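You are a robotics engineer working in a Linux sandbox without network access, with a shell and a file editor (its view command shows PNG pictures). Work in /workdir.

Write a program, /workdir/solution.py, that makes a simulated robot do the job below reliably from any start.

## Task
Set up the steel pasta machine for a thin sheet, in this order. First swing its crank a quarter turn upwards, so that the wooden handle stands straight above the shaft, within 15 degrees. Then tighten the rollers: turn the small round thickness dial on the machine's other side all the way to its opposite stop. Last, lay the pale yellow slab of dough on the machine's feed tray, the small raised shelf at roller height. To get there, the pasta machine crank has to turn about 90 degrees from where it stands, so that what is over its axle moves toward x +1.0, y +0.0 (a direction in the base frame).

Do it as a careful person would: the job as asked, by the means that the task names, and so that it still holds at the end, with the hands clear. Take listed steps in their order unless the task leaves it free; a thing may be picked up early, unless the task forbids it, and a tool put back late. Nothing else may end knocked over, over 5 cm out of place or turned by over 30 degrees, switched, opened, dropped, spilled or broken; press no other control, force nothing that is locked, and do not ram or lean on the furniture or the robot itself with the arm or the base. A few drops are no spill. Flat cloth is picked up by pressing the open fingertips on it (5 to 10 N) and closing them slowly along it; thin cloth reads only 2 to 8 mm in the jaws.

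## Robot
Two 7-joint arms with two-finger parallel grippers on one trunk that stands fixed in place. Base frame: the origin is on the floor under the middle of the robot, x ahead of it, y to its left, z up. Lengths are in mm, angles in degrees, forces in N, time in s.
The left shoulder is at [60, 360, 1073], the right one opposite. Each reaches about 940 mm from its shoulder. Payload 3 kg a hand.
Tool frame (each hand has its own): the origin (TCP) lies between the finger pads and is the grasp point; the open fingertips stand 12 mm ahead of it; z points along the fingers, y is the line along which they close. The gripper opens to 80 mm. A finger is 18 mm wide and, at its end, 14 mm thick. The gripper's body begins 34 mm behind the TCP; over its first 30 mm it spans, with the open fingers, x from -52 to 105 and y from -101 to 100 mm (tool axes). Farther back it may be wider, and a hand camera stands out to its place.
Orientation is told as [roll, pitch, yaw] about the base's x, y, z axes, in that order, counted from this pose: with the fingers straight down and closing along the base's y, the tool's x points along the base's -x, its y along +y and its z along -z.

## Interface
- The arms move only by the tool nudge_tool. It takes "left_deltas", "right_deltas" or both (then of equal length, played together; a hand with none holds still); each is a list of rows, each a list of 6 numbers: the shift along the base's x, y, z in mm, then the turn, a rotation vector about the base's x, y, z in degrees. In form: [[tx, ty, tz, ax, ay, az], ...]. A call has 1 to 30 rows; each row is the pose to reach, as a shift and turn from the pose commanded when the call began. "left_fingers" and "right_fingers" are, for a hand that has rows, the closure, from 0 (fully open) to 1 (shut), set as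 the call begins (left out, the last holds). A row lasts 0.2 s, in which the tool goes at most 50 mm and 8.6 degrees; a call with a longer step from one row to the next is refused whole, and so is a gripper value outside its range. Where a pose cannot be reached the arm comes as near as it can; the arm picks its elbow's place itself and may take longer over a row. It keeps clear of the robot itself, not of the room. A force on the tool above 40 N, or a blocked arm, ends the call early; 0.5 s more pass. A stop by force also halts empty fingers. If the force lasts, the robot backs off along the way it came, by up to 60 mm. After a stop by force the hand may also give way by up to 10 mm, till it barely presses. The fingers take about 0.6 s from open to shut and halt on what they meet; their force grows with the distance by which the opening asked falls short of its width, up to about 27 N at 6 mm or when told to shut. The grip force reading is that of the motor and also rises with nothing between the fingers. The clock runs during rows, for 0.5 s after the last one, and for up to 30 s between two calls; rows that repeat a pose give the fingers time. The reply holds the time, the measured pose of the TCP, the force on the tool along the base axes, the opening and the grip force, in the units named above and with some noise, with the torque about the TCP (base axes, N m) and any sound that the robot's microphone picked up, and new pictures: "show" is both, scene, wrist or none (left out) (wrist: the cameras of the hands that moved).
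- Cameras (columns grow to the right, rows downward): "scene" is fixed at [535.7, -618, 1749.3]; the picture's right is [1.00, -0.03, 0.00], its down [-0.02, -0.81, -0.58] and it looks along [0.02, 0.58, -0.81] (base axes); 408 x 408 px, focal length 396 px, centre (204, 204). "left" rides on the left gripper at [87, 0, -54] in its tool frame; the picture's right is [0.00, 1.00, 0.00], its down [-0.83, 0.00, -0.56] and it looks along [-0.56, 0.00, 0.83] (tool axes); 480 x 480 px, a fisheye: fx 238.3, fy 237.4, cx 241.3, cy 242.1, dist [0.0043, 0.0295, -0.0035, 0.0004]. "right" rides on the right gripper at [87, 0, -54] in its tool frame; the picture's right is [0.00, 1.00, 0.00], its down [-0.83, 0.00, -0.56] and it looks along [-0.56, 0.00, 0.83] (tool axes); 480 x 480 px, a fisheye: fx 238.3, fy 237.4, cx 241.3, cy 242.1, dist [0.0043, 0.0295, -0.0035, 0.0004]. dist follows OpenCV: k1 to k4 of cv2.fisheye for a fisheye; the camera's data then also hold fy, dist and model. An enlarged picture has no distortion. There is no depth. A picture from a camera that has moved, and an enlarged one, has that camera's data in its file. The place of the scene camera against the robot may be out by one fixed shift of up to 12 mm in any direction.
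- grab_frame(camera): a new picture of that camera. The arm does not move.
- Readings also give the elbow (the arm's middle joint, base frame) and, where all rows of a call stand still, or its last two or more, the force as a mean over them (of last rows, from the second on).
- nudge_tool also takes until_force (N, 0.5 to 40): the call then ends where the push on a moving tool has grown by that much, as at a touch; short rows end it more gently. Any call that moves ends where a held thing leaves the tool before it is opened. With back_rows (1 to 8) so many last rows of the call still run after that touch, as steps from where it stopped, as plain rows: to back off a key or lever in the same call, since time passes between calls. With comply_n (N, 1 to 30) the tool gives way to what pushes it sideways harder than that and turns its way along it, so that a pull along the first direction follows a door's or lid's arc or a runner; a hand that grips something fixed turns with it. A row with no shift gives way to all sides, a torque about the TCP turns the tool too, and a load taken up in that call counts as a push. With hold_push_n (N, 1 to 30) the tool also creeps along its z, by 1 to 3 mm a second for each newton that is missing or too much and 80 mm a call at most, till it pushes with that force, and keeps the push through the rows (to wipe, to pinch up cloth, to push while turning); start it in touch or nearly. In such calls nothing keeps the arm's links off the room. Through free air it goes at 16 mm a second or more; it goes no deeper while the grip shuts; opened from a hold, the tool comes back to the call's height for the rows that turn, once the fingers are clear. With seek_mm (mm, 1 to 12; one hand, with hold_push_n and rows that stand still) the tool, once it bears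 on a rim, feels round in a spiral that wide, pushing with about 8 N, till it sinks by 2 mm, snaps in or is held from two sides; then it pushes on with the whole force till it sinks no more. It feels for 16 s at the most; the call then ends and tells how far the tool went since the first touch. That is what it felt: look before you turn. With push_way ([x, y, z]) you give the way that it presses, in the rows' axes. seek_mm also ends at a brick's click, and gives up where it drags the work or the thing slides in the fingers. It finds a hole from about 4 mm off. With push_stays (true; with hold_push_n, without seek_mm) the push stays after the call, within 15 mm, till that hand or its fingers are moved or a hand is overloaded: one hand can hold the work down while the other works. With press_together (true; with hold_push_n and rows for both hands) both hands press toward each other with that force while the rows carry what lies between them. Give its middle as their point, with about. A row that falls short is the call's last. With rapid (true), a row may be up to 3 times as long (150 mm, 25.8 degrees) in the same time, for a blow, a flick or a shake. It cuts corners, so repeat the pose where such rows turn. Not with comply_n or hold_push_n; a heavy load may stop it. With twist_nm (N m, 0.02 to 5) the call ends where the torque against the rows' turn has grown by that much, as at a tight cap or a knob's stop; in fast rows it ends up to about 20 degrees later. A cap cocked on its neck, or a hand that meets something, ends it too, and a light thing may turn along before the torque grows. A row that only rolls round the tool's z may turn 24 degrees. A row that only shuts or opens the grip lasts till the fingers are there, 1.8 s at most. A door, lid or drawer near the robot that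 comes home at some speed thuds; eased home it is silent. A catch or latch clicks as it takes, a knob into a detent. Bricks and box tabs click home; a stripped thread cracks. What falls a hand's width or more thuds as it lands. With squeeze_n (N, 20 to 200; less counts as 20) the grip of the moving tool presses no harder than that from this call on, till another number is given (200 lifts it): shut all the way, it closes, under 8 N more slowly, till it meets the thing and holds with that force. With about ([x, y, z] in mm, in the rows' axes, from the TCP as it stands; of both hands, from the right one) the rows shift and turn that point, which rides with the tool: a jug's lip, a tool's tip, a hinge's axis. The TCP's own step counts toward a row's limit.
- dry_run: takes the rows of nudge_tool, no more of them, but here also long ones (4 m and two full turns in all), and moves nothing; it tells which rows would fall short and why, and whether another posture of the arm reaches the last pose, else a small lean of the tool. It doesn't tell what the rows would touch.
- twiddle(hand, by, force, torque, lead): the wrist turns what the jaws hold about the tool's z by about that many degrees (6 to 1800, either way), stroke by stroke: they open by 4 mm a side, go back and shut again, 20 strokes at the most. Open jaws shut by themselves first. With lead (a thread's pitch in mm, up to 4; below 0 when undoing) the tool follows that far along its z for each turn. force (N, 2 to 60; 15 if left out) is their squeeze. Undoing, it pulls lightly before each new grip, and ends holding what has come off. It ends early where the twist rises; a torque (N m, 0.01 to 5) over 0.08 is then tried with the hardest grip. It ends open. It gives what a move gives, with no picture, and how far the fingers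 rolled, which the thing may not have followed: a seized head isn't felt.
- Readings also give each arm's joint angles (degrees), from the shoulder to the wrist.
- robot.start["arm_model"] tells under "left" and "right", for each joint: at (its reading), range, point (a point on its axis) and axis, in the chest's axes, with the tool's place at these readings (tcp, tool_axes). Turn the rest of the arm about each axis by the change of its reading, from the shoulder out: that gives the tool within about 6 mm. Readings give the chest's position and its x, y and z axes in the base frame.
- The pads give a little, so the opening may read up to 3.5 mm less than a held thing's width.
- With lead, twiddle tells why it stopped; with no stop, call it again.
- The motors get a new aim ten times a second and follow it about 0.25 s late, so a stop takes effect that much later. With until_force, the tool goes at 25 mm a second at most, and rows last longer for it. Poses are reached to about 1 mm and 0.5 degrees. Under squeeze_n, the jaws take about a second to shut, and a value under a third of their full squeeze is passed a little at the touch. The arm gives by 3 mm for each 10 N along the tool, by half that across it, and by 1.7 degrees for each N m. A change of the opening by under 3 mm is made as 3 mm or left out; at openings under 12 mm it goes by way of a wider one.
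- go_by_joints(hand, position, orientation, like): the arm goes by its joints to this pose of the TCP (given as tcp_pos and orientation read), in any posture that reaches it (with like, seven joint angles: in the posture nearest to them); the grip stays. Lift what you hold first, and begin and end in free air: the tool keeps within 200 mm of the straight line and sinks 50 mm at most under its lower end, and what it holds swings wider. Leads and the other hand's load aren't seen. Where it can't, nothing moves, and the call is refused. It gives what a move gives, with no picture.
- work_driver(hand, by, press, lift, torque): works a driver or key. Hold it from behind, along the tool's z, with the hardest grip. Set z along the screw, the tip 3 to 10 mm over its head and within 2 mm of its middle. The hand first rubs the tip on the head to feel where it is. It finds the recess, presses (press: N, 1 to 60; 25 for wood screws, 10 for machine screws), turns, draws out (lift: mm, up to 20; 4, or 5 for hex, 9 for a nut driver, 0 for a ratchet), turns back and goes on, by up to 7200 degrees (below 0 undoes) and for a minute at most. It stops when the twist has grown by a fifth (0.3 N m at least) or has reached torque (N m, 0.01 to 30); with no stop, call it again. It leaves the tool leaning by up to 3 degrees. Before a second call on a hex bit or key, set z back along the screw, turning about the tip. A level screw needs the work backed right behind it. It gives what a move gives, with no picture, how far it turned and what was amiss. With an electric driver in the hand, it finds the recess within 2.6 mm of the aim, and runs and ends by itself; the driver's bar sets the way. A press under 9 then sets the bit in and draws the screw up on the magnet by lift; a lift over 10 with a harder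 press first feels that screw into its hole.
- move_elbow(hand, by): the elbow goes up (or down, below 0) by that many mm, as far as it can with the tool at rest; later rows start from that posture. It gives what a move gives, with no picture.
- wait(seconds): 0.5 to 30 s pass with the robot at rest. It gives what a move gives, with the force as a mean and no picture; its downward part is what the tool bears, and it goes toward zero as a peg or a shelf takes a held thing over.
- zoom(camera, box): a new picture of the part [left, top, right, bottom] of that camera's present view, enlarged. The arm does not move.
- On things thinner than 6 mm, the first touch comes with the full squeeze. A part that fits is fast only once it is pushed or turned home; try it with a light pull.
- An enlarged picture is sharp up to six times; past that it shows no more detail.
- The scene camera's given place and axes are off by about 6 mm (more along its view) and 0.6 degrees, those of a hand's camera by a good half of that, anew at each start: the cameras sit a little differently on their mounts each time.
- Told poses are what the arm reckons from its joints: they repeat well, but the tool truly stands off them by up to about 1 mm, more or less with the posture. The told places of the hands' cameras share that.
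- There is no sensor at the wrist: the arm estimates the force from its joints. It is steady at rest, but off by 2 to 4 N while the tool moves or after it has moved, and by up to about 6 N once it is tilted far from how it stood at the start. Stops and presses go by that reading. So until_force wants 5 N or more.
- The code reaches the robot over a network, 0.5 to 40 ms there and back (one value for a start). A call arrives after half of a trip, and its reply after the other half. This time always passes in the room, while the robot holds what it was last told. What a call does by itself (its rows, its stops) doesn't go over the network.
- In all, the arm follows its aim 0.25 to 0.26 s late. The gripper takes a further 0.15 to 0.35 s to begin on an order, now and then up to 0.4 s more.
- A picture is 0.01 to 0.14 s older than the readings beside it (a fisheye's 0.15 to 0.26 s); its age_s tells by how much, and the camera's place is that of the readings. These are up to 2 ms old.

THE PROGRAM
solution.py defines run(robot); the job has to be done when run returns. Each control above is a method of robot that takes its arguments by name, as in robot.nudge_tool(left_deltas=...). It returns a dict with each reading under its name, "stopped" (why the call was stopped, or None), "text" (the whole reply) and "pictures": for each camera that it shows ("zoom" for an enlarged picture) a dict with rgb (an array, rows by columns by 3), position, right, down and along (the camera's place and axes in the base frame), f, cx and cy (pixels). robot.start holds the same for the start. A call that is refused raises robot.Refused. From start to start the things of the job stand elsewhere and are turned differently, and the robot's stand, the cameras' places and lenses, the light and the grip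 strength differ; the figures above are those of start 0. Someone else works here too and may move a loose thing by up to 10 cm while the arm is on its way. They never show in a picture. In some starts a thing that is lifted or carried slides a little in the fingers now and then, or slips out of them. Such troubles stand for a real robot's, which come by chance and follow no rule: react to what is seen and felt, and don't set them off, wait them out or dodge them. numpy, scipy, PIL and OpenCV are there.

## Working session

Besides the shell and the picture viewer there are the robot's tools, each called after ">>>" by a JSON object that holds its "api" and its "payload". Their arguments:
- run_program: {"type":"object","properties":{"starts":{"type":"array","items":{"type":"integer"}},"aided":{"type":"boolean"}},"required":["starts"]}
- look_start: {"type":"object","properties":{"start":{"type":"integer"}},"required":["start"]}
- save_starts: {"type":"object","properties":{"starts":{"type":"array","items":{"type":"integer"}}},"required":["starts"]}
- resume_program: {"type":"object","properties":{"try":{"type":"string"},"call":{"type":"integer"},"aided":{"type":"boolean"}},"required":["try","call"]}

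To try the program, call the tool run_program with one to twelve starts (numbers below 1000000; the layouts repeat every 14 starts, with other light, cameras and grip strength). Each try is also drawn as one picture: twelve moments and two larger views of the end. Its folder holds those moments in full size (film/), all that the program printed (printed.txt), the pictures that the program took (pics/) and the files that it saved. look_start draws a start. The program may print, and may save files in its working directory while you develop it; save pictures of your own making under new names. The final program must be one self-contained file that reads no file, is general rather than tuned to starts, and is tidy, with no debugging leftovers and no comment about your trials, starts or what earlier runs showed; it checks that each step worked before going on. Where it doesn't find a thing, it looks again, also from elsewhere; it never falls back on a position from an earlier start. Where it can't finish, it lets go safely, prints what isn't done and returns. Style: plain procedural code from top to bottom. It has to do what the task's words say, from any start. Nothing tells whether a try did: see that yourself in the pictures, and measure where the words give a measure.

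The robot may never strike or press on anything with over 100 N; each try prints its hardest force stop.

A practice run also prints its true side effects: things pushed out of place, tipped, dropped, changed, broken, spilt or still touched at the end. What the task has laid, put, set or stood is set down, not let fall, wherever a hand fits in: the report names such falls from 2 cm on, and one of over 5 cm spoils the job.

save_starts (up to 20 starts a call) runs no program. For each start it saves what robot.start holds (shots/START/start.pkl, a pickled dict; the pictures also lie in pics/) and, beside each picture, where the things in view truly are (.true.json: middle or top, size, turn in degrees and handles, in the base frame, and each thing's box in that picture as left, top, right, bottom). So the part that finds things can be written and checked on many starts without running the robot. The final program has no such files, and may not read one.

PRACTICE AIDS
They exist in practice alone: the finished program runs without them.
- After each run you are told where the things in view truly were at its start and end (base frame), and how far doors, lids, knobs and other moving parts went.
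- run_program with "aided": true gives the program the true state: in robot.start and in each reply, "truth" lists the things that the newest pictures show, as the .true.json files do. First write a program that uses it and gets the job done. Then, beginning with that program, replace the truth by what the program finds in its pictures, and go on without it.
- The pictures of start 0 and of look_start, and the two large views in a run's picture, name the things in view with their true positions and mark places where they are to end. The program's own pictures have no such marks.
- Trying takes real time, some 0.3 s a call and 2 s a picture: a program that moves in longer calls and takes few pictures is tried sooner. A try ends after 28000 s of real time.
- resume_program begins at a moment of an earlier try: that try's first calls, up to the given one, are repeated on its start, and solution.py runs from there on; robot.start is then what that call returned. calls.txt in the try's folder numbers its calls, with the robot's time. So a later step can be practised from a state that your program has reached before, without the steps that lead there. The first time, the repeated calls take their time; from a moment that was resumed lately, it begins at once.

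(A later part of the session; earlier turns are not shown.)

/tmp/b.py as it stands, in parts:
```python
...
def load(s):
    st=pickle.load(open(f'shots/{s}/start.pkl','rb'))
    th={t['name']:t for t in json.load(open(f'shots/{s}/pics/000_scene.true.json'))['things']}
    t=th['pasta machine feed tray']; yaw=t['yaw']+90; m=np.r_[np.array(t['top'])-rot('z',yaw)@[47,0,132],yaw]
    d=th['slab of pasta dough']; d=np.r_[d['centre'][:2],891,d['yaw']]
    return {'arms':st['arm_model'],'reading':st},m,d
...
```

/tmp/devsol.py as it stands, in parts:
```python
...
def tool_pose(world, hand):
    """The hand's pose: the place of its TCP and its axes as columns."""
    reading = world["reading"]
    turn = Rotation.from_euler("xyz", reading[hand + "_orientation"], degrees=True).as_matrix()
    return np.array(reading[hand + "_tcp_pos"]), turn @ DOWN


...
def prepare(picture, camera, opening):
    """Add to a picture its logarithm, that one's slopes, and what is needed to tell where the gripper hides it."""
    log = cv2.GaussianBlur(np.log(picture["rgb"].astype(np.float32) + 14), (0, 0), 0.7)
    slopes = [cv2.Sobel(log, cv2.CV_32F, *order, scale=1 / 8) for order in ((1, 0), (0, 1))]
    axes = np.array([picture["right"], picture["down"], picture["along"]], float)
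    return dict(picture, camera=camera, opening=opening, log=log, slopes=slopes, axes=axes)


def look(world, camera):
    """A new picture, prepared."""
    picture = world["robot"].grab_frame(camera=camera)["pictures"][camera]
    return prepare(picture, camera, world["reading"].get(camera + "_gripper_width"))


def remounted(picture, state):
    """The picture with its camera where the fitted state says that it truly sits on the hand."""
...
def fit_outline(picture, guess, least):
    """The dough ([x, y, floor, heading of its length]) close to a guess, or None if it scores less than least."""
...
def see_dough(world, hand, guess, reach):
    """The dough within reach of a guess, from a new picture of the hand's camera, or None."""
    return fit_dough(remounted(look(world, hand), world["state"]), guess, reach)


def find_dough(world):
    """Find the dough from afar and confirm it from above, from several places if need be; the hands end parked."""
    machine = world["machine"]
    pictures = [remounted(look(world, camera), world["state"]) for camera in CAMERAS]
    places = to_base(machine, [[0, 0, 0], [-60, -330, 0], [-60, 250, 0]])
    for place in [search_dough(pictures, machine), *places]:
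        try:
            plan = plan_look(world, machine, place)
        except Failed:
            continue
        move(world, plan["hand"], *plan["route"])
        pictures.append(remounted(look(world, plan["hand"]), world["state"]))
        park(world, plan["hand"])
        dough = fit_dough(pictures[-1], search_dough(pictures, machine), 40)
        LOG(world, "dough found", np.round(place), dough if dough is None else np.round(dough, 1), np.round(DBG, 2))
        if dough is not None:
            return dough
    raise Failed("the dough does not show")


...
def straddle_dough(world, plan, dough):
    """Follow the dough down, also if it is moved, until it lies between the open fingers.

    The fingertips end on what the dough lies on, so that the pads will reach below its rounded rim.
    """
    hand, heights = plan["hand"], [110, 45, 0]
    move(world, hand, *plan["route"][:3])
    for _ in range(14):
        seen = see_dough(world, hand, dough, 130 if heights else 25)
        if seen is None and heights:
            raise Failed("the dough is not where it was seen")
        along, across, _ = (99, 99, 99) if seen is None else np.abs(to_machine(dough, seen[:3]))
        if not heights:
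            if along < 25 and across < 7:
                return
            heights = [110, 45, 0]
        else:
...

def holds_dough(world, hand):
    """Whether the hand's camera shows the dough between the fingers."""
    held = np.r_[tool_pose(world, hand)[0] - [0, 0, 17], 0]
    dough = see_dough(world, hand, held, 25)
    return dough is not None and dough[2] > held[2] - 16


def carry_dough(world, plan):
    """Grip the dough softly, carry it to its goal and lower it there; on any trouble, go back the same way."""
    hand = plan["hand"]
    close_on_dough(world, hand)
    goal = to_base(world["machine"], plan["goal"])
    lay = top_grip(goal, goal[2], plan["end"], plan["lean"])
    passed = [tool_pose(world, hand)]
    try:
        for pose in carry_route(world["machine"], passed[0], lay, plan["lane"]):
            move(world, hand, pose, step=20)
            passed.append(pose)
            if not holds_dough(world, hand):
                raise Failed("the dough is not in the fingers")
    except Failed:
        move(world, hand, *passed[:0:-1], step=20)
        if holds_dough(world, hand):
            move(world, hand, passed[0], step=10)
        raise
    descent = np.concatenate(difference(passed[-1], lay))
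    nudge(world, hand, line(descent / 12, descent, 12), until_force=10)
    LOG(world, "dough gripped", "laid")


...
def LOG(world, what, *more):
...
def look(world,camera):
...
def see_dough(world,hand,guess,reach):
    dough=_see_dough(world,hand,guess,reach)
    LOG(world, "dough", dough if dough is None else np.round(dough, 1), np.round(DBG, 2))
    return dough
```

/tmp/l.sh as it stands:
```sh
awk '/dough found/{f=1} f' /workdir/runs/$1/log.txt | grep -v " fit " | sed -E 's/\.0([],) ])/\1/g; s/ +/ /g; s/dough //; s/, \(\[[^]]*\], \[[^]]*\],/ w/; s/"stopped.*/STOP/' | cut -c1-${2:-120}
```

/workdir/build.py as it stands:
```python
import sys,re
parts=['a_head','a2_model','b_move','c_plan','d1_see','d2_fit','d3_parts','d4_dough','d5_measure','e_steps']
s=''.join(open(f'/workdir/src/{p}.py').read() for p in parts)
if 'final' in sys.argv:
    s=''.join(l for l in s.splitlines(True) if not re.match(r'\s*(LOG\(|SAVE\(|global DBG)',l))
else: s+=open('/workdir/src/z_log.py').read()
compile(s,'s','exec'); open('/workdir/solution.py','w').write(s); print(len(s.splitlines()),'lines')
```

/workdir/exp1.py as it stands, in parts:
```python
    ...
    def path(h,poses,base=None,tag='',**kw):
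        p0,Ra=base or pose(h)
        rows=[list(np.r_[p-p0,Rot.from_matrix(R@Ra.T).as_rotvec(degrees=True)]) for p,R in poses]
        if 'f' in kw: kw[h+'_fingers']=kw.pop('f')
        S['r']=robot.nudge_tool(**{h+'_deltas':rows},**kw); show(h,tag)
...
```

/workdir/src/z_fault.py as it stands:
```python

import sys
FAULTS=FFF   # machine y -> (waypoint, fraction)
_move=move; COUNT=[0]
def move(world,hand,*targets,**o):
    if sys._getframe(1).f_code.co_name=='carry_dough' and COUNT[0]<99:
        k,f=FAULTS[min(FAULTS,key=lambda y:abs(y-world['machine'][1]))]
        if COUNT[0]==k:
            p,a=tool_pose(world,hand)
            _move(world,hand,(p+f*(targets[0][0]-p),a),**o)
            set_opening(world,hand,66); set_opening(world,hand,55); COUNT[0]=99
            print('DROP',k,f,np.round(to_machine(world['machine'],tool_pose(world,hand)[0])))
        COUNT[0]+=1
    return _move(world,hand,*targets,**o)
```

```bash
cd /workdir && python3 -c "
import pickle,numpy as np
O=pickle.load(open('/tmp/O.pkl','rb'))
pos=[o for o in O if o[2]]; neg=[o for o in O if not o[2]]
print(np.percentile([o[3] for o in pos],[0,2,10,50]))
print('pos xy',np.sort([round(np.linalg.norm(o[5][:2])) for o in pos])[-12:])
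print('pos z',np.sort([o[5][2] for o in pos])[:12])
n=[o for o in neg if np.linalg.norm(o[5][:2])<25 and o[5][2]>-19]
for o in sorted(n,key=lambda o:-o[3])[:16]: print(*o[:2],round(o[3],2),*o[4:])
for o in sorted(pos,key=lambda o:o[5][2])[:8]: print('P',*o[:2],round(o[3],2),*o[4:])
"; bash /tmp/l.sh 029_start46 150; bash /tmp/l.sh 029_start43 150
```

```text
[0.70982    0.72919112 0.74833753 0.80447337]
pos xy [12 12 13 13 14 14 14 15 15 16 16 21]
pos z [-15. -12. -11. -11. -10. -10. -10. -10. -10.  -9.  -9.  -8.]
_start47 294.9 0.71 [   2.   -0. -122.] [ 8. -5. -1.]
_start47 287.5 0.7 [  17.   -6. -136.] [11. -9. -5.]
_start47 296.0 0.7 [   1.   -1. -123.] [ 8. -6. -3.]
_start16 192.6 0.69 [  3.   0. -47.] [  3.  11. -11.]
8_start3 243.0 0.65 [ 130.   90. -135.] [ 1. 13.  2.]
8_start3 179.8 0.64 [  24.    9. -255.] [15.  8. -2.]
5_start6 231.5 0.64 [  2.   0. -40.] [ 0. 10. -0.]
_start18 235.6 0.64 [ 126.   86. -132.] [ 0. -1. -4.]
_start47 335.1 0.64 [ 155.  -27. -134.] [7. 7. 2.]
start109 235.1 0.63 [ 134.   85. -133.] [ 3. 12. -2.]
_start14 230.7 0.63 [ 128.   90. -132.] [ 0. 10. -3.]
_start21 265.3 0.63 [  33.  152. -134.] [-10.  15.  -1.]
_start16 61.8 0.63 [  -3. -205. -186.] [  7. -16.   7.]
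_start49 19.7 0.63 [ 240. -206. -235.] [-6.  1. 11.]
_start49 216.3 0.62 [  -2.   -3. -189.] [12.  5. -4.]
_start23 60.9 0.62 [  32. -200. -175.] [ 16. -16.  -0.]
P _start46 353.4 0.71 [ 1. -9. -4.] [ -0. -15. -15.]
P _start46 294.9 0.81 [ 0. -0. -7.] [  7.  -1. -12.]
P _start42 215.9 0.8 [-2. -0. -1.] [ 16.   3. -11.]
P _start46 296.6 0.8 [ 1. -0. -7.] [  6.   1. -11.]
P _start42 277.2 0.85 [-2. -2. -1.] [ 10.  11. -10.]
P _start46 293.2 0.76 [ 0. -0. -8.] [  4.   0. -10.]
P _start46 298.6 0.82 [ 0. -0. -8.] [  2.   0. -10.]
P _start46 406.8 0.74 [-0. -8.  0.] [  1. -13. -10.]
179.2 found [ 624. -324. 885. 0.] [ 632.1 -323.6 883.7 180.1] [0.68 0.58] # ([630, -322, 899], 180, 0)
179.2 plan right -18 0 0 60 -112 13 # 
185.3 [ 633.4 -324.2 884.4 179.1] [0.71 0.64] # ([630, -322, 899], 180, 0)
187.1 [ 633.9 -323.1 887. 180. ] [0.76 0.7 ] # ([630, -322, 899], 180, 0)
188.8 [ 634.8 -323. 888.1 184.3] [0.78 0.75] # ([630, -322, 899], 180, 0)
194.5 touch 1.9 # ('' w 79.9, 0.3, STOP
194.5 [ 646.4 -322.8 887.2 365.2] [0.64 0.84] # ([630, -322, 899], -180, 0)
200.7 gripped [55.5, 55.5, 55.5, 55.5] # (([630, -322, 899], -180, 0) w 55.5, 1.9, None))
201.8 [ 652. -318.8 919.5 381.6] [0.44 0.79] # ([630, -322, 935], 180, 0)
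204.6 [ 597.6 -130.5 917.8 15.7] [0.41 0.82] # ([578, -132, 934], 180, 0)
210.7 None [0.41 0.82] # ([579, -81, 888], 179, 0)
228.2 found [558. -90. 885. 0.] [577.6 -81.9 884.7 180.3] [0.55 0.69] # ([579, -81, 888], 179, 0)
228.2 plan left -10 0 0 -90 -112 4 # 
233.8 [577.1 -79.5 884.6 182.5] [0.69 0.77] # ([579, -81, 888], 179, 0)
235.7 [577.6 -80.5 882.4 181.5] [0.57 0.76] # ([579, -81, 888], 179, 0)
237.3 [579.1 -80.9 878.8 180.9] [0.61 0.78] # ([579, -81, 888], 179, 0)
242 touch 7.8 # ('' w 79.5, 0.3, STOP
242 [585.8 -78.9 874.3 10.5] [0.65 0.8 ] # ([579, -81, 888], 179, 0)
247.4 gripped [54.4, 54.4, 54.4, 54.4] # (([579, -81, 888], 179, 0) w 54.4, 2.6, None))
253.5 None [0.65 0.8 ] # ([579, -81, 888], 179, 0)
253.5 None [0.65 0.8 ] # ([579, -81, 888], 179, 0)
271.2 found [561. -87. 885. 0.] [578.1 -82.2 885.1 178.9] [0.54 0.68] # ([579, -81, 888], 179, 0)
271.2 plan left -10 -1 0 -90 -112 4 # 
277.9 [577.9 -80.8 884.1 182. ] [0.54 0.72] # ([579, -81, 888], 179, 0)
279.7 [577.7 -80.3 882.2 181.2] [0.57 0.76] # ([579, -81, 888], 179, 0)
281.4 [579.2 -80. 877.8 184.3] [0.62 0.79] # ([579, -81, 888], 179, 0)
286.1 touch 8.9 # ('' w 79.9, 0.1, STOP
286.1 [588.4 -78.3 871.2 24.1] [0.66 0.8 ] # ([579, -81, 888], 179, 0)
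292.1 gripped [55.5, 55.5, 55.5, 55.5] # (([579, -81, 888], 179, 0) w 55.5, 1.5, None))
293.2 [587.7 -78.8 907.1 4.4] [0.56 0.81] # ([580, -80, 923], 179, 0)
294.9 [585.4 -11.8 911.4 181. ] [0.56 0.84] # ([582, -11, 923], 179, 0)
296.6 [588.9 58.2 911. 181. ] [0.55 0.84] # ([583, 58, 924], 179, 0)
298.6 [ 584.4 59. 1032.3 187.8] [0.59 0.86] # ([582, 58, 1042], 179, 0)
307.8 None [0.59 0.86] # ([683, 58, 1016], 179, 15)
325.6 found [606. 45. 885. 0.] [ 670.9 57.1 1021.4 178.6] [0.77 0.78] # ([683, 58, 1016], 179, 15)
325.6 plan left -10 -1 0 -90 0 4 # 
330.3 [ 676.9 58. 1019.6 182.6] [0.72 0.85] # ([683, 58, 1016], 179, 15)
331.4 [ 676.1 58.2 1018.7 183.3] [0.73 0.85] # ([683, 58, 1016], 179, 15)
333 [ 673.6 59.2 1016.4 178.6] [0.66 0.8 ] # ([683, 58, 1016], 179, 15)
340.4 touch -9.9 # ('' w 79.9, 0, None))
340.4 [ 674.2 58. 1008.9 -0.9] [0.54 0.75] # ([683, 58, 1016], 179, 15)
346.4 gripped [55.5, 55.5, 55.5, 55.5] # (([683, 58, 1016], 179, 15) w 55.5, 1.6, None))
347.5 [ 679.6 58.3 1046.3 176.5] [0.21 0.75] # ([682, 59, 1056], 179, 15)
347.5 [ 678.5 58.1 1046.9 176.3] [0.22 0.75] # ([682, 59, 1056], 179, 15)
347.5 [ 679.4 58. 1046.3 176. ] [0.24 0.75] # ([682, 59, 1056], 179, 15)
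347.5 [ 678. 58.2 1047.2 176.3] [0.22 0.75] # ([682, 59, 1056], 179, 15)
349.5 [ 746.5 58.3 1046.8 176.5] [0.18 0.76] # ([752, 59, 1055], 179, 15)
353.4 None [0.18 0.76] # ([743, 50, 1046], 91, 15)
359.5 [ 677.3 58. 1044.2 174.9] [0.35 0.74] # ([683, 58, 1051], 179, 15)
377.7 found [606. 45. 885. 0.] [ 667.4 57.1 1025.7 183.3] [0.77 0.78] # ([682, 59, 1016], 180, 15)
377.7 plan left -10 3 0 -90 0 4 # 
383.2 [ 676.4 58.2 1018.2 185. ] [0.69 0.83] # ([682, 59, 1016], 180, 15)
384.2 [ 677.3 58.7 1017.2 185.2] [0.71 0.85] # ([682, 59, 1016], 180, 15)
385.9 [ 673.5 59.4 1016.6 178.4] [0.63 0.8 ] # ([682, 59, 1016], 180, 15)
393.2 touch -10 # ('' w 79.9, 0, None))
393.2 [ 671.6 54.6 1011.3 165.4] [0.53 0.74] # ([682, 59, 1016], 180, 15)
399.4 gripped [55.5, 55.1, 55.5, 55.1] # (([682, 59, 1016], 180, 15) w 55.1, 1.4, None))
400.7 [ 677.4 59.3 1046.5 178.2] [0.23 0.73] # ([682, 60, 1055], 180, 15)
400.7 [ 676.3 59.7 1045.2 175.4] [0.23 0.74] # ([682, 60, 1055], 180, 15)
400.7 [ 676.8 59.3 1045.6 176.8] [0.22 0.74] # ([682, 60, 1055], 180, 15)
400.7 [ 676.5 59.6 1045.9 176.7] [0.21 0.74] # ([682, 60, 1055], 180, 15)
402.7 [ 744.8 58.4 1047.6 181.1] [0.18 0.74] # ([750, 59, 1055], 180, 14)
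406.8 None [0.18 0.74] # ([742, 52, 1050], 86, 14)
413.1 [ 677.6 58.3 1044.5 176.7] [0.21 0.74] # ([682, 59, 1055], 180, 15)
431.3 found [606. 48. 885. 0.] [ 667.9 58.4 1024.3 180.7] [0.78 0.79] # ([682, 60, 1016], 180, 15)
431.3 plan left -10 1 0 -90 0 4 # 
436.9 [ 674.8 59.6 1020.2 180.4] [0.7 0.84] # ([682, 60, 1016], 180, 15)
438 [ 674.9 59.2 1019.9 182.2] [0.71 0.85] # ([682, 60, 1016], 180, 15)
439.6 [ 676.2 59.3 1015.3 182.2] [0.62 0.8 ] # ([682, 60, 1016], 180, 15)
447 touch -10.2 # ('' w 79.9, 0, None))
447 [ 674.6 58.7 1008.3 179.9] [0.52 0.75] # ([682, 60, 1016], 180, 15)
453.2 gripped [55.5, 55.5, 55.5, 55.5] # (([682, 60, 1016], 180, 15) w 55.5, 1.4, None))
454.5 [ 680.3 58.9 1047. 178.4] [0.23 0.73] # ([682, 60, 1056], 179, 15)
455.6 [ 678.7 59. 1045.2 178.3] [0.24 0.75] # ([682, 59, 1055], 179, 15)
455.6 [ 679.8 59.1 1045.4 178.2] [0.23 0.74] # ([682, 59, 1055], 179, 15)
455.6 [ 678.8 58.9 1045.9 178.2] [0.23 0.74] # ([682, 59, 1055], 179, 15)
457.4 [ 745.2 59.8 1046. 178.5] [0.18 0.76] # ([748, 60, 1055], 180, 14)
461.5 None [0.18 0.76] # ([743, 53, 1051], 90, 14)
470.6 [ 678.1 59.3 1046.2 177.7] [0.23 0.75] # ([682, 60, 1055], 179, 15)
488.6 found [606. 48. 885. 0.] [ 667.3 59.1 1023.8 183.6] [0.77 0.79] # ([681, 59, 1015], 179, 14)
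488.6 plan left -10 4 0 -90 0 4 # 
494.4 [ 673.3 59. 1020.2 183.3] [0.7 0.84] # ([681, 59, 1015], 179, 14)
495.4 [ 674.9 59. 1018.4 183.9] [0.7 0.85] # ([681, 59, 1015], 179, 14)
497.1 [ 675.4 58.8 1014.6 181.6] [0.63 0.8 ] # ([681, 59, 1015], 179, 14)
504.6 touch -10.4 # ('' w 79.5, 0.1, None))
504.6 [ 671.4 57.3 1011.6 3.2] [0.5 0.75] # ([681, 59, 1015], 179, 14)
510.7 gripped [48.5, 55.1, 55.1, 55.1] # (([681, 59, 1015], 179, 14) w 55.1, 1, None))
512 [ 681.2 58.7 1044.5 180.9] [0.22 0.74] # ([681, 59, 1055], 179, 14)
513 [ 681.4 58.7 1045.1 180.6] [0.22 0.74] # ([681, 59, 1056], 179, 14)
513 [ 679.1 57.7 1047.7 181.6] [0.22 0.74] # ([681, 59, 1056], 179, 14)
513 [ 676.5 58.2 1048.4 181.7] [0.22 0.73] # ([681, 59, 1056], 179, 14)
514.9 [ 743.8 58.7 1045.1 177.6] [0.17 0.74] # ([747, 59, 1055], 179, 14)
519 None [0.17 0.74] # ([743, 55, 1052], 85, 14)
528.1 [ 679.9 59.3 1044.6 181.5] [0.23 0.73] # ([680, 59, 1055], 179, 14)
179.2 found [625. -31. 885. -1.] [631.3 -22.2 884.3 181. ] [0.67 0.66] # ([630, -23, 899], 180, 0)
179.2 plan left 0 1 0 89 -112 2 # 
184.9 [634.6 -22. 885. 186.5] [0.58 0.66] # ([630, -23, 899], 180, 0)
186.8 [635.1 -23. 888.2 184.4] [0.58 0.7 ] # ([630, -23, 899], 180, 0)
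188.5 [633.9 -23. 888.5 182.5] [0.67 0.8 ] # ([630, -23, 899], 180, 0)
194.1 touch 2.2 # ('' w 79.5, 0.2, STOP
194.1 [634.2 -23.3 889.3 184. ] [0.7 0.83] # ([630, -23, 899], 180, 0)
203.1 gripped [53.4, 52.8, 53.1, 54.9, 55.2, 55.2] # (([630, -23, 899], 180, 0) w 55.2, 1, None))
204.2 [637.9 -23.3 922. 183.7] [0.56 0.78] # ([630, -23, 934], 180, 0)
207.1 [587.2 168.8 922. 187.1] [0.29 0.73] # ([580, 168, 935], 180, 0)
215.1 [581.7 357.8 892.5 -9.8] [0.25 0.78] # ([581, 358, 896], 180, 0)
220.7 None [0.25 0.78] # ([581, 358, 896], 180, 0)
238.4 found [571. 353. 885. -1.] [583.8 357.4 888.5 182.8] [0.77 0.84] # ([581, 358, 896], 180, 0)
238.4 plan left -10 3 0 89 -112 4 # 
243.7 [585.2 358.1 888.5 183. ] [0.78 0.88] # ([581, 358, 896], 180, 0)
245.6 [585.3 358. 886.8 185.2] [0.64 0.9 ] # ([581, 358, 896], 180, 0)
247.3 [585.3 357.9 887.3 183.6] [0.65 0.89] # ([581, 358, 896], 180, 0)
253 touch 0.2 # ('' w 80.1, 0, STOP
253 None [0.65 0.89] # ([581, 358, 896], 180, 0)
255.6 [584.7 357.8 887.6 182.8] [0.63 0.9 ] # ([581, 358, 896], 180, 0)
257.3 [585.3 358.8 886.3 184.8] [0.64 0.9 ] # ([581, 358, 896], 180, 0)
263.1 touch 1.2 # ('' w 80.1, 0.1, STOP
263.1 None [0.64 0.9 ] # ([581, 358, 896], 180, 0)
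265.8 [585.1 358.2 885.9 186.3] [0.66 0.9 ] # ([581, 358, 896], 180, 0)
267.4 [586.9 358.1 885.9 185.2] [0.65 0.89] # ([581, 358, 896], 180, 0)
273.1 touch 1.7 # ('' w 80.1, 0, STOP
273.1 None [0.65 0.89] # ([581, 358, 896], 180, 0)
275.8 [585.7 358.2 885. 184.8] [0.68 0.9 ] # ([581, 358, 896], 180, 0)
277.5 [585.3 357.9 886.8 180.3] [0.66 0.89] # ([581, 358, 896], 180, 0)
283.2 touch 0.7 # ('' w 80.1, 0.1, STOP
283.2 None [0.66 0.89] # ([581, 358, 896], 180, 0)
285.9 [584.2 358.1 886.9 180.4] [0.65 0.9 ] # ([581, 358, 896], 180, 0)
303.2 found [574. 353. 885. -1.] [583.7 358.1 889.3 180.7] [0.79 0.85] # ([581, 358, 896], 180, 0)
303.2 plan left -10 1 0 89 -112 4 # 
308.4 [584.1 358.3 889.6 182.8] [0.78 0.88] # ([581, 358, 896], 180, 0)
310.1 [583.4 358.3 889.9 184.7] [0.68 0.9 ] # ([581, 358, 896], 180, 0)
311.7 [584.5 358.5 887.2 182.5] [0.62 0.9 ] # ([581, 358, 896], 180, 0)
317.9 touch 0.5 # ('' w 80.1, 0, STOP
317.9 None [0.62 0.9 ] # ([581, 358, 896], 180, 0)
320.6 [584.9 357.9 886.8 182.2] [0.69 0.9 ] # ([581, 358, 896], 180, 0)
322.3 [585. 357.9 887.1 180.5] [0.67 0.9 ] # ([581, 358, 896], 180, 0)
328.3 touch 0.6 # ('' w 80.1, 0.1, STOP
328.3 None [0.67 0.9 ] # ([581, 358, 896], 180, 0)
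331 [584.9 358. 887.8 180.2] [0.71 0.9 ] # ([581, 358, 896], 180, 0)
332.6 [585.1 358.7 887.2 183.8] [0.64 0.9 ] # ([581, 358, 896], 180, 0)
338.6 touch 0.5 # ('' w 80.1, 0, STOP
338.6 None [0.64 0.9 ] # ([581, 358, 896], 180, 0)
341.3 [584.2 357.7 888.5 179.1] [0.7 0.89] # ([581, 358, 896], 180, 0)
342.9 [584.5 358.3 887.8 181.9] [0.64 0.9 ] # ([581, 358, 896], 180, 0)
348.9 touch 0.1 # ('' w 80.1, 0, STOP
348.9 None [0.64 0.9 ] # ([581, 358, 896], 180, 0)
351.8 [583.9 358.2 888.7 183.3] [0.71 0.9 ] # ([581, 358, 896], 180, 0)
369 found [574. 350. 885. -1.] [583.3 358.1 889. 179.9] [0.77 0.85] # ([581, 358, 896], 180, 0)
369 plan left -10 0 0 89 -112 4 # 
374.2 [584.2 358.2 888.9 180.8] [0.76 0.88] # ([581, 358, 896], 180, 0)
376 [584.9 357.8 886.9 183.7] [0.69 0.9 ] # ([581, 358, 896], 180, 0)
377.7 [584.8 357.8 887.1 186.7] [0.66 0.9 ] # ([581, 358, 896], 180, 0)
383.8 touch 0.5 # ('' w 80.1, 0.1, STOP
383.8 None [0.66 0.9 ] # ([581, 358, 896], 180, 0)
386.4 [584.1 357.6 888.2 182. ] [0.66 0.9 ] # ([581, 358, 896], 180, 0)
388.1 [584.5 357.8 887.8 180.6] [0.66 0.9 ] # ([581, 358, 896], 180, 0)
394.3 touch -0.1 # ('' w 80.1, 0, STOP
394.3 [588.6 357.4 885.6 185.5] [0.18 0.79] # ([581, 358, 896], 180, 0)
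401.6 gripped [48, 47.7, 54.9, 55.2, 55.2] # (([581, 358, 896], 180, 0) w 55.2, 1.2, None))
402.8 [589.9 361.1 920.9 190.7] [0.71 0.86] # ([581, 358, 931], 180, 0)
403.8 [591.6 361. 920. 190.9] [0.7 0.87] # ([583, 358, 931], 180, 0)
403.8 [591. 361. 920.4 192. ] [0.71 0.87] # ([583, 358, 931], 180, 0)
406.1 [ 591.7 359.8 1038.1 188.9] [0.59 0.89] # ([582, 358, 1050], 180, 0)
408.7 [ 752.3 358.1 1037.9 189.4] [0.66 0.87] # ([744, 356, 1048], 180, 0)
412.6 [ 747. 364.7 1037.4 278.9] [0.57 0.82] # ([745, 354, 1050], -91, 0)
415.9 gripped laid # (([745, 354, 1050], -91, 0) w 55.2, 1.4, None))
419.5 [ 748.3 357.4 1012.4 271.7] [0.65 0.75] # ([746, 354, 1020], -91, 0)
431.3 crank 90 0.76 # 89.1
```

```bash
cd /workdir && python3 - <<'E'
import re
p='src/d5_measure.py'; s=open(p).read()
s=s.replace('''def find_dough(world):''','''def dough_at_fingers(world, hand):
    """The dough if a new picture shows its outline between the fingers, or None."""
    guess = np.r_[tool_pose(world, hand)[0] - [0, 0, 14], 0]
    dough = fit_outline(remounted(look(world, hand), world["state"]), guess, 0.62)
    LOG(world, "dough at fingers", dough if dough is None else np.round(dough - guess, 1), np.round(DBG, 2))
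    return dough if dough is not None and (np.abs(dough - guess)[:3] < [26, 26, 20]).all() else None


def find_dough(world):''')
open(p,'w').write(s)
p='src/e_steps.py'; s=open(p).read()
s=s.replace('''seen = see_dough(world, hand, dough, 130 if heights else 25)''','''seen = see_dough(world, hand, dough, 130) if heights else dough_at_fingers(world, hand)''')
a=s.index('def holds_dough'); b=s.index('def carry_dough')
s=s[:a]+s[b:]
s=s.replace('if not holds_dough(world, hand):','if dough_at_fingers(world, hand) is None:').replace('if holds_dough(world, hand):','if dough_at_fingers(world, hand) is not None:')
open(p,'w').write(s)
E
python3 build.py; cp solution.py /tmp/devsol.py; ls runs/020_start100/pics | tail -30 | head -40; cat runs/020_start100/pics/$(ls runs/020_start100/pics | grep json | tail -3 | head -1); tail -50 runs/020_start100/calls.txt | cut -c1-160; nproc
```

```text
1024 lines
079_left.json
079_left.png
088_left.json
088_left.png
098_left.json
098_left.png
106_scene.json
106_scene.png
107_left.json
107_left.png
108_right.json
108_right.png
110_right.json
110_right.png
115_left.json
115_left.png
117_left.json
117_left.png
119_left.json
119_left.png
124_left.json
124_left.png
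134_left.json
134_left.png
141_left.json
141_left.png
142_left.json
142_left.png
150_left.json
150_left.png
{"position": [813.9, 269.0, 1187.2], "right": [0.9655, -0.2603, 0.0008], "down": [-0.2588, -0.9594, 0.1126], "along": [-0.0285, -0.1089, -0.9936], "f": 238.3, "cx": 241.3, "cy": 242.1, "fy": 237.4, "dist": [0.0043, 0.0295, -0.0035, 0.0004], "model": "fisheye", "age_s": 0.244}77 162.3 s grab_frame
78 164.2 s nudge_tool
79 165.5 s nudge_tool
80 169.0 s nudge_tool
81 171.3 s nudge_tool
82 173.7 s nudge_tool
83 175.8 s nudge_tool
84 175.8 s grab_frame
85 175.8 s grab_frame
86 175.9 s grab_frame
87 178.8 s nudge_tool
88 178.8 s grab_frame
89 181.6 s nudge_tool
90 187.1 s nudge_tool
91 191.1 s nudge_tool
92 191.1 s grab_frame
93 192.9 s nudge_tool
94 193.0 s grab_frame
95 194.6 s nudge_tool
96 194.6 s grab_frame
97 197.3 s nudge_tool
98 200.9 s nudge_tool
99 201.8 s nudge_tool
100 201.9 s grab_frame
101 205.3 s nudge_tool
102 206.4 s nudge_tool
103 207.6 s nudge_tool
104 208.7 s nudge_tool
105 209.8 s nudge_tool
106 212.5 s nudge_tool
107 215.2 s nudge_tool
108 217.2 s nudge_tool
109 217.2 s grab_frame
110 220.2 s nudge_tool
111 223.3 s nudge_tool
112 226.4 s nudge_tool
113 228.6 s nudge_tool
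114 230.1 s nudge_tool
115 230.1 s grab_frame
116 230.2 s grab_frame
117 232.1 s nudge_tool
118 234.8 s nudge_tool
119 237.3 s nudge_tool
120 239.1 s nudge_tool
121 240.0 s nudge_tool
122 243.0 s nudge_tool
123 243.1 s grab_frame
124 245.0 s nudge_tool
125 247.9 s nudge_tool
126 249.6 s nudge_tool
2
```

```bash
cd /workdir && cat > /tmp/e2.py <<'E'
import sys,os,glob,json; sys.path.insert(0,'/tmp')
os.environ['OMP_NUM_THREADS']='1'
import numpy as np, devsol as S, multiprocessing as mp
from PIL import Image
A=np.array([[0,1,0],[-0.83,0,-0.56],[-0.56,0,0.83]]); A/=np.linalg.norm(A,axis=1,keepdims=True)
def job(d):
    F=sorted(glob.glob(d+'/pics/*.json')); F=[f for f in F if 'true' not in f]
    k=max(i for i,f in enumerate(F) if 'scene' in f)
    out=[]
    for f in F[k+4:]:
        p=json.load(open(f)); p['rgb']=np.array(Image.open(f[:-4]+'png').convert('RGB'))
        v=S.prepare(p,'left',55); T=v['axes'].T@A; tcp=np.array(p['position'])-T@[87,0,-54]
        g=np.r_[tcp-[0,0,14],0]; r=S.fit_outline(v,g,-9); ok=S.DBG[1]>0.62 and (np.abs(r-g)[:3]<[26,26,20]).all()
        out.append(f'{tcp[2]:.0f}:{S.DBG[1]:.2f}{"+" if ok else "-"}')
    return d[-3:]+' '+' '.join(out)
with mp.Pool(2) as P: print('\n'.join(P.map(job,sorted(glob.glob('runs/020_*')))))
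E
python3 /tmp/e2.py
```

```text
100 1093:0.54- 1012:0.57- 947:0.55- 908:0.76+ 1058:0.83+ 1099:0.60- 1099:0.61- 1159:0.55-
101 1092:0.58- 1009:0.52- 943:0.60- 906:0.76+ 1056:0.83+ 1096:0.59- 1096:0.60- 1157:0.58-
102 1095:0.45- 1011:0.61- 949:0.58- 909:0.82+ 1058:0.88+ 1100:0.64- 1100:0.64- 1159:0.63+
103 1094:0.57- 1011:0.62+ 949:0.47- 907:0.83+ 1057:0.88+ 1099:0.61- 1099:0.59- 1158:0.54-
104 1095:0.58- 1013:0.56- 951:0.55- 909:0.77+ 1059:0.86+ 1100:0.61- 1100:0.62- 1160:0.62+
105 1095:0.61- 1012:0.57- 949:0.33- 906:0.78+ 1057:0.85+ 1100:0.55- 1100:0.55- 1161:0.62+
106 1093:0.46- 1011:0.57- 947:0.41- 906:0.81+ 1056:0.86+ 1098:0.56- 1098:0.57- 1158:0.58-
107 1094:0.45- 1013:0.45- 948:0.58- 908:0.78+ 1060:0.80+ 1100:0.59- 1100:0.60- 1160:0.62-
108 1095:0.54- 1010:0.57- 949:0.51- 907:0.80+ 1058:0.84+ 1100:0.59- 1100:0.58- 1160:0.61-
109 1096:0.46- 1016:0.64- 951:0.62+ 908:0.79+ 1060:0.82+ 1101:0.64+ 1101:0.61- 1161:0.62+
110 1093:0.60- 1013:0.60- 945:0.63+ 907:0.78+ 1058:0.83+ 1098:0.58- 1098:0.60- 1160:0.57-
111 1097:0.56- 1021:0.61- 956:0.55- 913:0.74+ 1062:0.81+ 1103:0.60- 1103:0.60- 1161:0.55-
```

```bash
cd /workdir && sed -i 's/guess, 0.62)/guess, 0.66)/' src/d5_measure.py && python3 build.py && for d in runs/029_* runs/028_* runs/019_*; do echo $d $(grep -m1 " fit " $d/log.txt | cut -c1-60) $(grep DROP $d/printed.txt); done
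```

```text
1024 lines
runs/029_start42 17.3 fit [748.8 -17.7 877.6 -0.2] 0.37 0.37 # [750. -20. 88 DROP 1 0.9 [-107. -209. 63.]
runs/029_start43 16.6 fit [695.7 360.4 879. -0.5] 0.38 0.38 # [695. 357. 88 DROP 2 1.0 [-113. -1. 60.]
runs/029_start44 17.8 fit [744.8 217.6 883. 0.2] 0.4 0.4 # [745. 221. 880. DROP 3 1.0 [-112. 0. 178.]
runs/029_start46 18.4 fit [699.8 63. 878.9 -0.1] 0.41 0.41 # [695. 58. 88 DROP 4 0.45 [-115. -139. 39.]
runs/029_start47 17.4 fit [ 658.9 -406.4 876.6 -46.2] 0.37 0.37 # [ 656.8 - DROP 4 0.7 [ -6. -0. 177.]
runs/029_start49 17.1 fit [438.4 551.5 878.9 44.8] 0.35 0.35 # [435.8 546.8 DROP 4 0.88 [ 29. -0. 175.]
runs/028_start109 16.6 fit [690.4 71.6 876.9 -0.4] 0.38 0.38 # [695. 71. 88
runs/028_start11 17.2 fit [697.9 67.8 876.8 -0.6] 0.38 0.39 # [695. 71. 88
runs/028_start20 16.9 fit [794.7 28.8 876.1 0. ] 0.38 0.38 # [795. 30. 88
runs/028_start28 16.8 fit [749.8 -17.5 881.2 0.3] 0.4 0.4 # [750. -20. 880.
runs/028_start29 16.1 fit [698.1 360.4 878.8 0. ] 0.42 0.42 # [695. 357. 88
runs/028_start3 17.7 fit [699. 132.7 881. -0.2] 0.41 0.41 # [695. 140. 88
runs/019_start14 16.5 fit [750.3 -17.4 878.7 -0. ] 0.33 0.33 # [750. -20. 88
runs/019_start15 18.0 fit [692.8 356.1 878. -0.2] 0.41 0.41 # [695. 357. 88
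runs/019_start16 16.8 fit [743.3 220.7 880. 0.1] 0.37 0.37 # [745. 221. 88
runs/019_start17 17.9 fit [694.9 142.9 877.2 -0.3] 0.38 0.38 # [695. 140. 88
runs/019_start18 16.4 fit [693.8 60.7 878.8 -0.3] 0.39 0.39 # [695. 58. 88
runs/019_start19 16.9 fit [ 661.1 -400.8 873.9 -45. ] 0.43 0.43 # [ 656.8 -
runs/019_start21 16.9 fit [430.3 549.5 876.5 45.2] 0.39 0.39 # [435.8 546.8
runs/019_start23 17.9 fit [794.2 227.6 878.3 -0.2] 0.31 0.31 # [792. 230. 88
```

```bash
cd /workdir && python3 build.py && sed 's/FFF/{-20:(1,0.95),357:(2,1.0),221:(3,1.0),58:(4,0.45),-400:(2,0.5),547:(4,0.75)}/' src/z_fault.py >> solution.py && tail -12 solution.py | head -3
```

```text
1024 lines
FAULTS={-20:(1,0.95),357:(2,1.0),221:(3,1.0),58:(4,0.45),-400:(2,0.5),547:(4,0.75)}   # machine y -> (waypoint, fraction)
_move=move; COUNT=[0]
def move(world,hand,*targets,**o):
```

>>> {"api": "run_program", "payload": {"starts": [56,57,58,60,61,63], "aided": true}}

```text
start 56: the program crashed; ended at 210 s after 110 calls; force stops 0; side effects: none; picture: runs/030_start56/film.png
truly, at the start (base frame, mm): pasta machine crank middle [717.0, -64.0, 980.0], turned to 90.0 degrees (shut 0.0, open 360.0); pasta machine thickness dial middle [762.0, -5.0, 980.0], turned to 180.0 degrees (shut 0.0, open 180.0); slab of pasta dough middle [685.0, -400.0, 899.0], turned 180.0 degrees; pasta machine feed tray top [797.0, -20.0, 1012.0], turned -90.0 degrees; radicchio leaf middle [705.0, 327.0, 892.0], turned 30.0 degrees; radicchio leaf middle [630.0, 370.0, 892.0], turned -90.0 degrees; pasta machine middle [693.0, -20.0, 952.0], turned -90.0 degrees; salad plate middle [680.0, 370.0, 889.0], turned 180.0 degrees; radicchio leaf middle [705.0, 413.0, 892.0], turned 150.0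 degrees; plastic board middle [685.0, -400.0, 885.0], turned -180.0 degrees; salad spinner crank middle [1040.0, 291.0, 1065.0], turned to 0.0 degrees (shut 0.0, open 360.0)
truly, at the end (base frame, mm): pasta machine crank middle [738.0, -62.0, 1000.0], turned to 177.8 degrees (shut 0.0, open 360.0); pasta machine thickness dial middle [766.0, -5.0, 980.0], turned to 0.0 degrees (shut 0.0, open 180.0); slab of pasta dough middle [685.0, -401.0, 899.0], turned 178.0 degrees; pasta machine feed tray top [799.0, -19.0, 1012.0], turned -90.0 degrees; radicchio leaf middle [630.0, 370.0, 892.0], turned -90.0 degrees; balcony door middle [91.0, 627.0, 1107.0], slid to 0.0 (shut 0.0, open 425.0)
truly, parts that move: pasta machine crank turns from 0 (shut) to 360 (open) degrees: 90 at the start, 90 to 177.8 on the way, 177.8 at the end; pasta machine thickness dial turns from 0 (shut) to 180 (open) degrees: 180 at the start, -0 to 180 on the way, 0 at the end; salad spinner crank turns from 0 (shut) to 360 (open) degrees: 0 at the start, 0 to 0 on the way, 0 at the end; bench tool unit top drawer slides from 0 (shut) to 560 (open) mm: 0 at the start, 0 to 0 on the way, 0 at the end; baking chest crown caps drawer slides from 0 (shut) to 115 (open) mm: 0 at the start, 0 to 0 on the way, 0 at the end; salad spinner lid turns from 0 (shut) to 100 (open) degrees: -0 at the start, -0 to -0 on the way, -0 at the end; salad spinner basket turns from 0 (shut) to 360 (open) degrees: 0 at the start, 0 to 0 on the way, 0 at the end; balcony door slides from 0 (shut) to 425 (open) mm: 0 at the start, 0 to 0 on the way, 0 at the end
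Traceback (most recent call last):
  File "solution.py", line 901, in carry_dough
    move(world, hand, pose, step=20)
    ~~~~^^^^^^^^^^^^^^^^^^^^^^^^^^^^
  File "solution.py", line 1038, in move
    return _move(world,hand,*targets,**o)
  File "solution.py", line 144, in move
    raise Failed(stopped)
<run_path>.Failed: stopped in row 3 (right hand): the held thing left the tool; the commanded pose is now the measured one

During handling of the above exception, another exception occurred:

Traceback (most recent call last):
  File "solution.py", line 979, in run
    step(world)
    ~~~~^^^^^^^
  File "solution.py", line 948, in lay_dough
    move_dough(world, plan, dough)
    ~~~~~~~~~~^^^^^^^^^^^^^^^^^^^^
  File "solution.py", line 921, in move_dough
    carry_dough(world, plan)
    ~~~~~~~~~~~^^^^^^^^^^^^^
  File "solution.py", line 906, in carry_dough
    move(world, hand, *passed[:0:-1], step=20)
    ~~~~^^^^^^^^^^^^^^^^^^^^^^^^^^^^^^^^^^^^^^
  File "solution.py", line 1034, in move
    _move(world,hand,(p+f*(targets[0][0]-p),a),**o)
                           ~~~~~~~^^^
IndexError: tuple index out of range

start 57: the program ran to its end; ended at 289 s after 171 calls; force stops 0; side effects: none; picture: runs/030_start57/film.png
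truly, at the start (base frame, mm): pasta machine crank middle [662.0, 313.0, 980.0], turned to 90.0 degrees (shut 0.0, open 360.0); pasta machine thickness dial middle [708.0, 371.0, 980.0], turned to 180.0 degrees (shut 0.0, open 180.0); slab of pasta dough middle [630.0, -23.0, 899.0], turned 180.0 degrees; pasta machine feed tray top [742.0, 357.0, 1012.0], turned -90.0 degrees; plastic board middle [630.0, -23.0, 885.0], turned 180.0 degrees; pasta machine middle [638.0, 357.0, 952.0], turned -90.0 degrees
truly, at the end (base frame, mm): pasta machine crank middle [684.0, 313.0, 1000.0], turned to 179.7 degrees (shut 0.0, open 360.0); pasta machine thickness dial middle [712.0, 371.0, 980.0], turned to -0.0 degrees (shut 0.0, open 180.0); slab of pasta dough middle [749.0, 351.0, 1020.0], turned -93.0 degrees; pasta machine feed tray top [744.0, 357.0, 1012.0], turned -90.0 degrees; pasta machine middle [640.0, 357.0, 952.0], turned -90.0 degrees
truly, parts that move: pasta machine crank turns from 0 (shut) to 360 (open) degrees: 90 at the start, 89.9 to 179.7 on the way, 179.7 at the end; pasta machine thickness dial turns from 0 (shut) to 180 (open) degrees: 180 at the start, -0 to 180 on the way, -0 at the end; baking chest corks drawer slides from 0 (shut) to 115 (open) mm: 0 at the start, 0 to 0 on the way, 0 at the end; salad spinner crank turns from 0 (shut) to 360 (open) degrees: 0 at the start, 0 to 0 on the way, 0 at the end; salad spinner lid turns from 0 (shut) to 100 (open) degrees: -0 at the start, -0 to -0 on the way, -0 at the end; salad spinner basket turns from 0 (shut) to 360 (open) degrees: 0 at the start, 0 to 0 on the way, 0 at the end; bench tool unit top drawer slides from 0 (shut) to 560 (open) mm: 0 at the start, 0 to 0 on the way,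 0 at the end; bench cupboard door turns from 0 (shut) to 100 (open) degrees: 0 at the start, 0 to 0 on the way, 0 at the end
DROP 2 1.0 [-112.   -0.   59.]
Could not lay the dough on the tray this time: the dough is not in the fingers

start 58: the program ran to its end; ended at 288 s after 163 calls; force stops 0; side effects: none; picture: runs/030_start58/film.png
truly, at the start (base frame, mm): pasta machine crank middle [712.0, 177.0, 980.0], turned to 90.0 degrees (shut 0.0, open 360.0); pasta machine thickness dial middle [758.0, 235.0, 980.0], turned to 180.0 degrees (shut 0.0, open 180.0); slab of pasta dough middle [680.0, -159.0, 899.0], turned 180.0 degrees; pasta machine feed tray top [792.0, 221.0, 1012.0], turned -90.0 degrees; baking chest corks drawer middle [667.0, 647.0, 1318.0], slid to 0.0 (shut 0.0, open 115.0); plastic board middle [680.0, -159.0, 885.0], turned 180.0 degrees; baking chest stock drawer middle [667.0, 647.0, 1408.0], slid to 0.0 (shut 0.0, open 115.0); weighing bowl middle [912.0, -169.0, 911.0], turned 180.0 degrees; jug of rice middle [912.0, 24.0, 930.0], turned 90.0 degrees; radicchio leaf middle [680.0, 520.0, 892.0], turned -90.0 degrees; pasta machine middle [688.0, 221.0, 952.0], turned -90.0 degrees
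truly, at the end (base frame, mm): pasta machine crank middle [733.0, 177.0, 1000.0], turned to 178.0 degrees (shut 0.0, open 360.0); pasta machine thickness dial middle [759.0, 236.0, 980.0], turned to -0.0 degrees (shut 0.0, open 180.0); slab of pasta dough middle [794.0, 221.0, 1020.0], turned 87.0 degrees; pasta machine feed tray top [793.0, 222.0, 1012.0], turned -89.0 degrees
truly, parts that move: pasta machine crank turns from 0 (shut) to 360 (open) degrees: 90 at the start, 89.6 to 178.1 on the way, 178 at the end; pasta machine thickness dial turns from 0 (shut) to 180 (open) degrees: 180 at the start, -0 to 180 on the way, -0 at the end; baking chest corks drawer slides from 0 (shut) to 115 (open) mm: 0 at the start, 0 to 0 on the way, 0 at the end; baking chest stock drawer slides from 0 (shut) to 115 (open) mm: 0 at the start, 0 to 0 on the way, 0 at the end; salad spinner crank turns from 0 (shut) to 360 (open) degrees: 0 at the start, 0 to 0 on the way, 0 at the end; salad spinner lid turns from 0 (shut) to 100 (open) degrees: -0 at the start, -0 to -0 on the way, -0 at the end; salad spinner basket turns from 0 (shut) to 360 (open) degrees: 0 at the start, 0 to 0 on the way, 0 at the end; bench tool unit top drawer slides from 0 (shut) to 560 (open) mm: 0 at the start, 0 to 0 on the way, 0 at the end
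DROP 3 1.0 [-135.   -1.  179.]
Could not lay the dough on the tray this time: the dough is not in the fingers

start 60: the program ran to its end; ended at 306 s after 176 calls; force stops 0; side effects: none; picture: runs/030_start60/film.png
truly, at the start (base frame, mm): pasta machine crank middle [662.0, 14.0, 980.0], turned to 90.0 degrees (shut 0.0, open 360.0); pasta machine thickness dial middle [707.0, 72.0, 980.0], turned to 180.0 degrees (shut 0.0, open 180.0); slab of pasta dough middle [630.0, -322.0, 899.0], turned 180.0 degrees; pasta machine feed tray top [742.0, 58.0, 1012.0], turned -90.0 degrees; baking chest corks drawer middle [617.0, 497.0, 1318.0], slid to 0.0 (shut 0.0, open 115.0); radicchio leaf middle [630.0, 370.0, 892.0], turned -90.0 degrees; pasta machine middle [638.0, 58.0, 952.0], turned -90.0 degrees; baking chest crown caps drawer middle [739.0, 497.0, 1318.0], slid to 0.0 (shut 0.0, open 115.0); radicchio leaf middle [705.0, 326.0, 892.0], turned 30.0 degrees; salad plate middle [680.0, 370.0, 889.0], turned 180.0 degrees; radicchio leaf middle [705.0, 413.0, 892.0], turned 150.0 degrees
truly, at the end (base frame, mm): pasta machine crank middle [683.0, 15.0, 1000.0], turned to 178.3 degrees (shut 0.0, open 360.0); pasta machine thickness dial middle [711.0, 73.0, 980.0], turned to -0.0 degrees (shut 0.0, open 180.0); slab of pasta dough middle [748.0, 56.0, 1020.0], turned -80.0 degrees; pasta machine feed tray top [744.0, 58.0, 1012.0], turned -91.0 degrees; radicchio leaf middle [630.0, 370.0, 892.0], turned -90.0 degrees; plastic board middle [630.0, -322.0, 885.0], turned 180.0 degrees
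truly, parts that move: pasta machine crank turns from 0 (shut) to 360 (open) degrees: 90 at the start, 90 to 178.3 on the way, 178.3 at the end; pasta machine thickness dial turns from 0 (shut) to 180 (open) degrees: 180 at the start, -0 to 180 on the way, -0 at the end; baking chest corks drawer slides from 0 (shut) to 115 (open) mm: 0 at the start, 0 to 0 on the way, 0 at the end; baking chest crown caps drawer slides from 0 (shut) to 115 (open) mm: 0 at the start, 0 to 0 on the way, 0 at the end; balcony door slides from 0 (shut) to 425 (open) mm: 0 at the start, 0 to 0 on the way, 0 at the end; salad spinner crank turns from 0 (shut) to 360 (open) degrees: 0 at the start, 0 to 0 on the way, 0 at the end; salad spinner lid turns from 0 (shut) to 100 (open) degrees: -0 at the start, -0 to -0 on the way, -0 at the end; salad spinner basket turns from 0 (shut) to 360 (open) degrees: 0 at the start, 0 to 0 on the way, 0 at the end
DROP 4 0.45 [-40.  -0. 178.]
Could not lay the dough on the tray this time: the dough is not in the fingers

start 61: the program ran to its end; ended at 338 s after 195 calls; force stops 0; side effects: none; picture: runs/030_start61/film.png
truly, at the start (base frame, mm): pasta machine crank middle [603.0, -410.0, 980.0], turned to 90.0 degrees (shut 0.0, open 360.0); pasta machine thickness dial middle [676.0, -401.0, 980.0], turned to 180.0 degrees (shut 0.0, open 180.0); slab of pasta dough middle [342.0, -625.0, 899.0], turned 135.0 degrees; pasta machine feed tray top [690.0, -436.0, 1012.0], turned -135.0 degrees; plastic board middle [342.0, -625.0, 885.0], turned 135.0 degrees
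truly, at the end (base frame, mm): pasta machine crank middle [616.0, -422.0, 1000.0], turned to 175.5 degrees (shut 0.0, open 360.0); pasta machine thickness dial middle [677.0, -401.0, 980.0], turned to -0.0 degrees (shut 0.0, open 180.0); slab of pasta dough middle [689.0, -436.0, 1020.0], turned -138.0 degrees; pasta machine feed tray top [690.0, -434.0, 1012.0], turned -134.0 degrees; balcony door middle [649.0, 521.0, 1107.0], slid to 0.0 (shut 0.0, open 425.0); pasta machine middle [615.0, -361.0, 952.0], turned -134.0 degrees
truly, parts that move: pasta machine crank turns from 0 (shut) to 360 (open) degrees: 90 at the start, 90 to 175.6 on the way, 175.5 at the end; pasta machine thickness dial turns from 0 (shut) to 180 (open) degrees: 180 at the start, -0 to 180 on the way, -0 at the end; balcony door slides from 0 (shut) to 425 (open) mm: 0 at the start, 0 to 0 on the way, 0 at the end; bench tool unit top drawer slides from 0 (shut) to 560 (open) mm: 0 at the start, 0 to 0 on the way, 0 at the end; salad spinner lid turns from 0 (shut) to 100 (open) degrees: -0 at the start, -0 to -0 on the way, -0 at the end; salad spinner basket turns from 0 (shut) to 360 (open) degrees: 0 at the start, 0 to 0 on the way, 0 at the end; bench tool unit middle drawer slides from 0 (shut) to 560 (open) mm: 0 at the start, 0 to 0 on the way, 0 at the end; salad spinner crank turns from 0 (shut) to 360 (open) degrees: 0 at the start, 0 to 0 on the way, 0 at the end
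DROP 2 0.5 [-112.  -95.   60.]
Could not lay the dough on the tray this time: the dough is not in the fingers

start 63: the program ran to its end; ended at 319 s after 189 calls; force stops 0; side effects: none; picture: runs/030_start63/film.png
truly, at the start (base frame, mm): pasta machine crank middle [444.0, 493.0, 980.0], turned to 90.0 degrees (shut 0.0, open 360.0); pasta machine thickness dial middle [435.0, 566.0, 980.0], turned to 180.0 degrees (shut 0.0, open 180.0); slab of pasta dough middle [659.0, 232.0, 899.0], turned -135.0 degrees; pasta machine feed tray top [469.0, 580.0, 1012.0], turned -45.0 degrees; pasta machine middle [396.0, 506.0, 952.0], turned -45.0 degrees; plastic board middle [659.0, 232.0, 885.0], turned -135.0 degrees; jug of rice middle [693.0, 526.0, 930.0], turned 135.0 degrees
truly, at the end (base frame, mm): pasta machine crank middle [456.0, 506.0, 1000.0], turned to 178.3 degrees (shut 0.0, open 360.0); pasta machine thickness dial middle [434.0, 566.0, 980.0], turned to -0.0 degrees (shut 0.0, open 180.0); slab of pasta dough middle [468.0, 579.0, 1020.0], turned 132.0 degrees; pasta machine feed tray top [467.0, 580.0, 1012.0], turned -44.0 degrees; pasta machine middle [395.0, 505.0, 952.0], turned -44.0 degrees
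truly, parts that move: pasta machine crank turns from 0 (shut) to 360 (open) degrees: 90 at the start, 90 to 178.3 on the way, 178.3 at the end; pasta machine thickness dial turns from 0 (shut) to 180 (open) degrees: 180 at the start, -0 to 180 on the way, -0 at the end; bench tool unit top drawer slides from 0 (shut) to 560 (open) mm: 0 at the start, 0 to 0 on the way, 0 at the end; bench tool unit middle drawer slides from 0 (shut) to 560 (open) mm: 0 at the start, 0 to 0 on the way, 0 at the end
DROP 4 0.75 [  9.   0. 175.]
Could not lay the dough on the tray this time: the dough is not in the fingers
```

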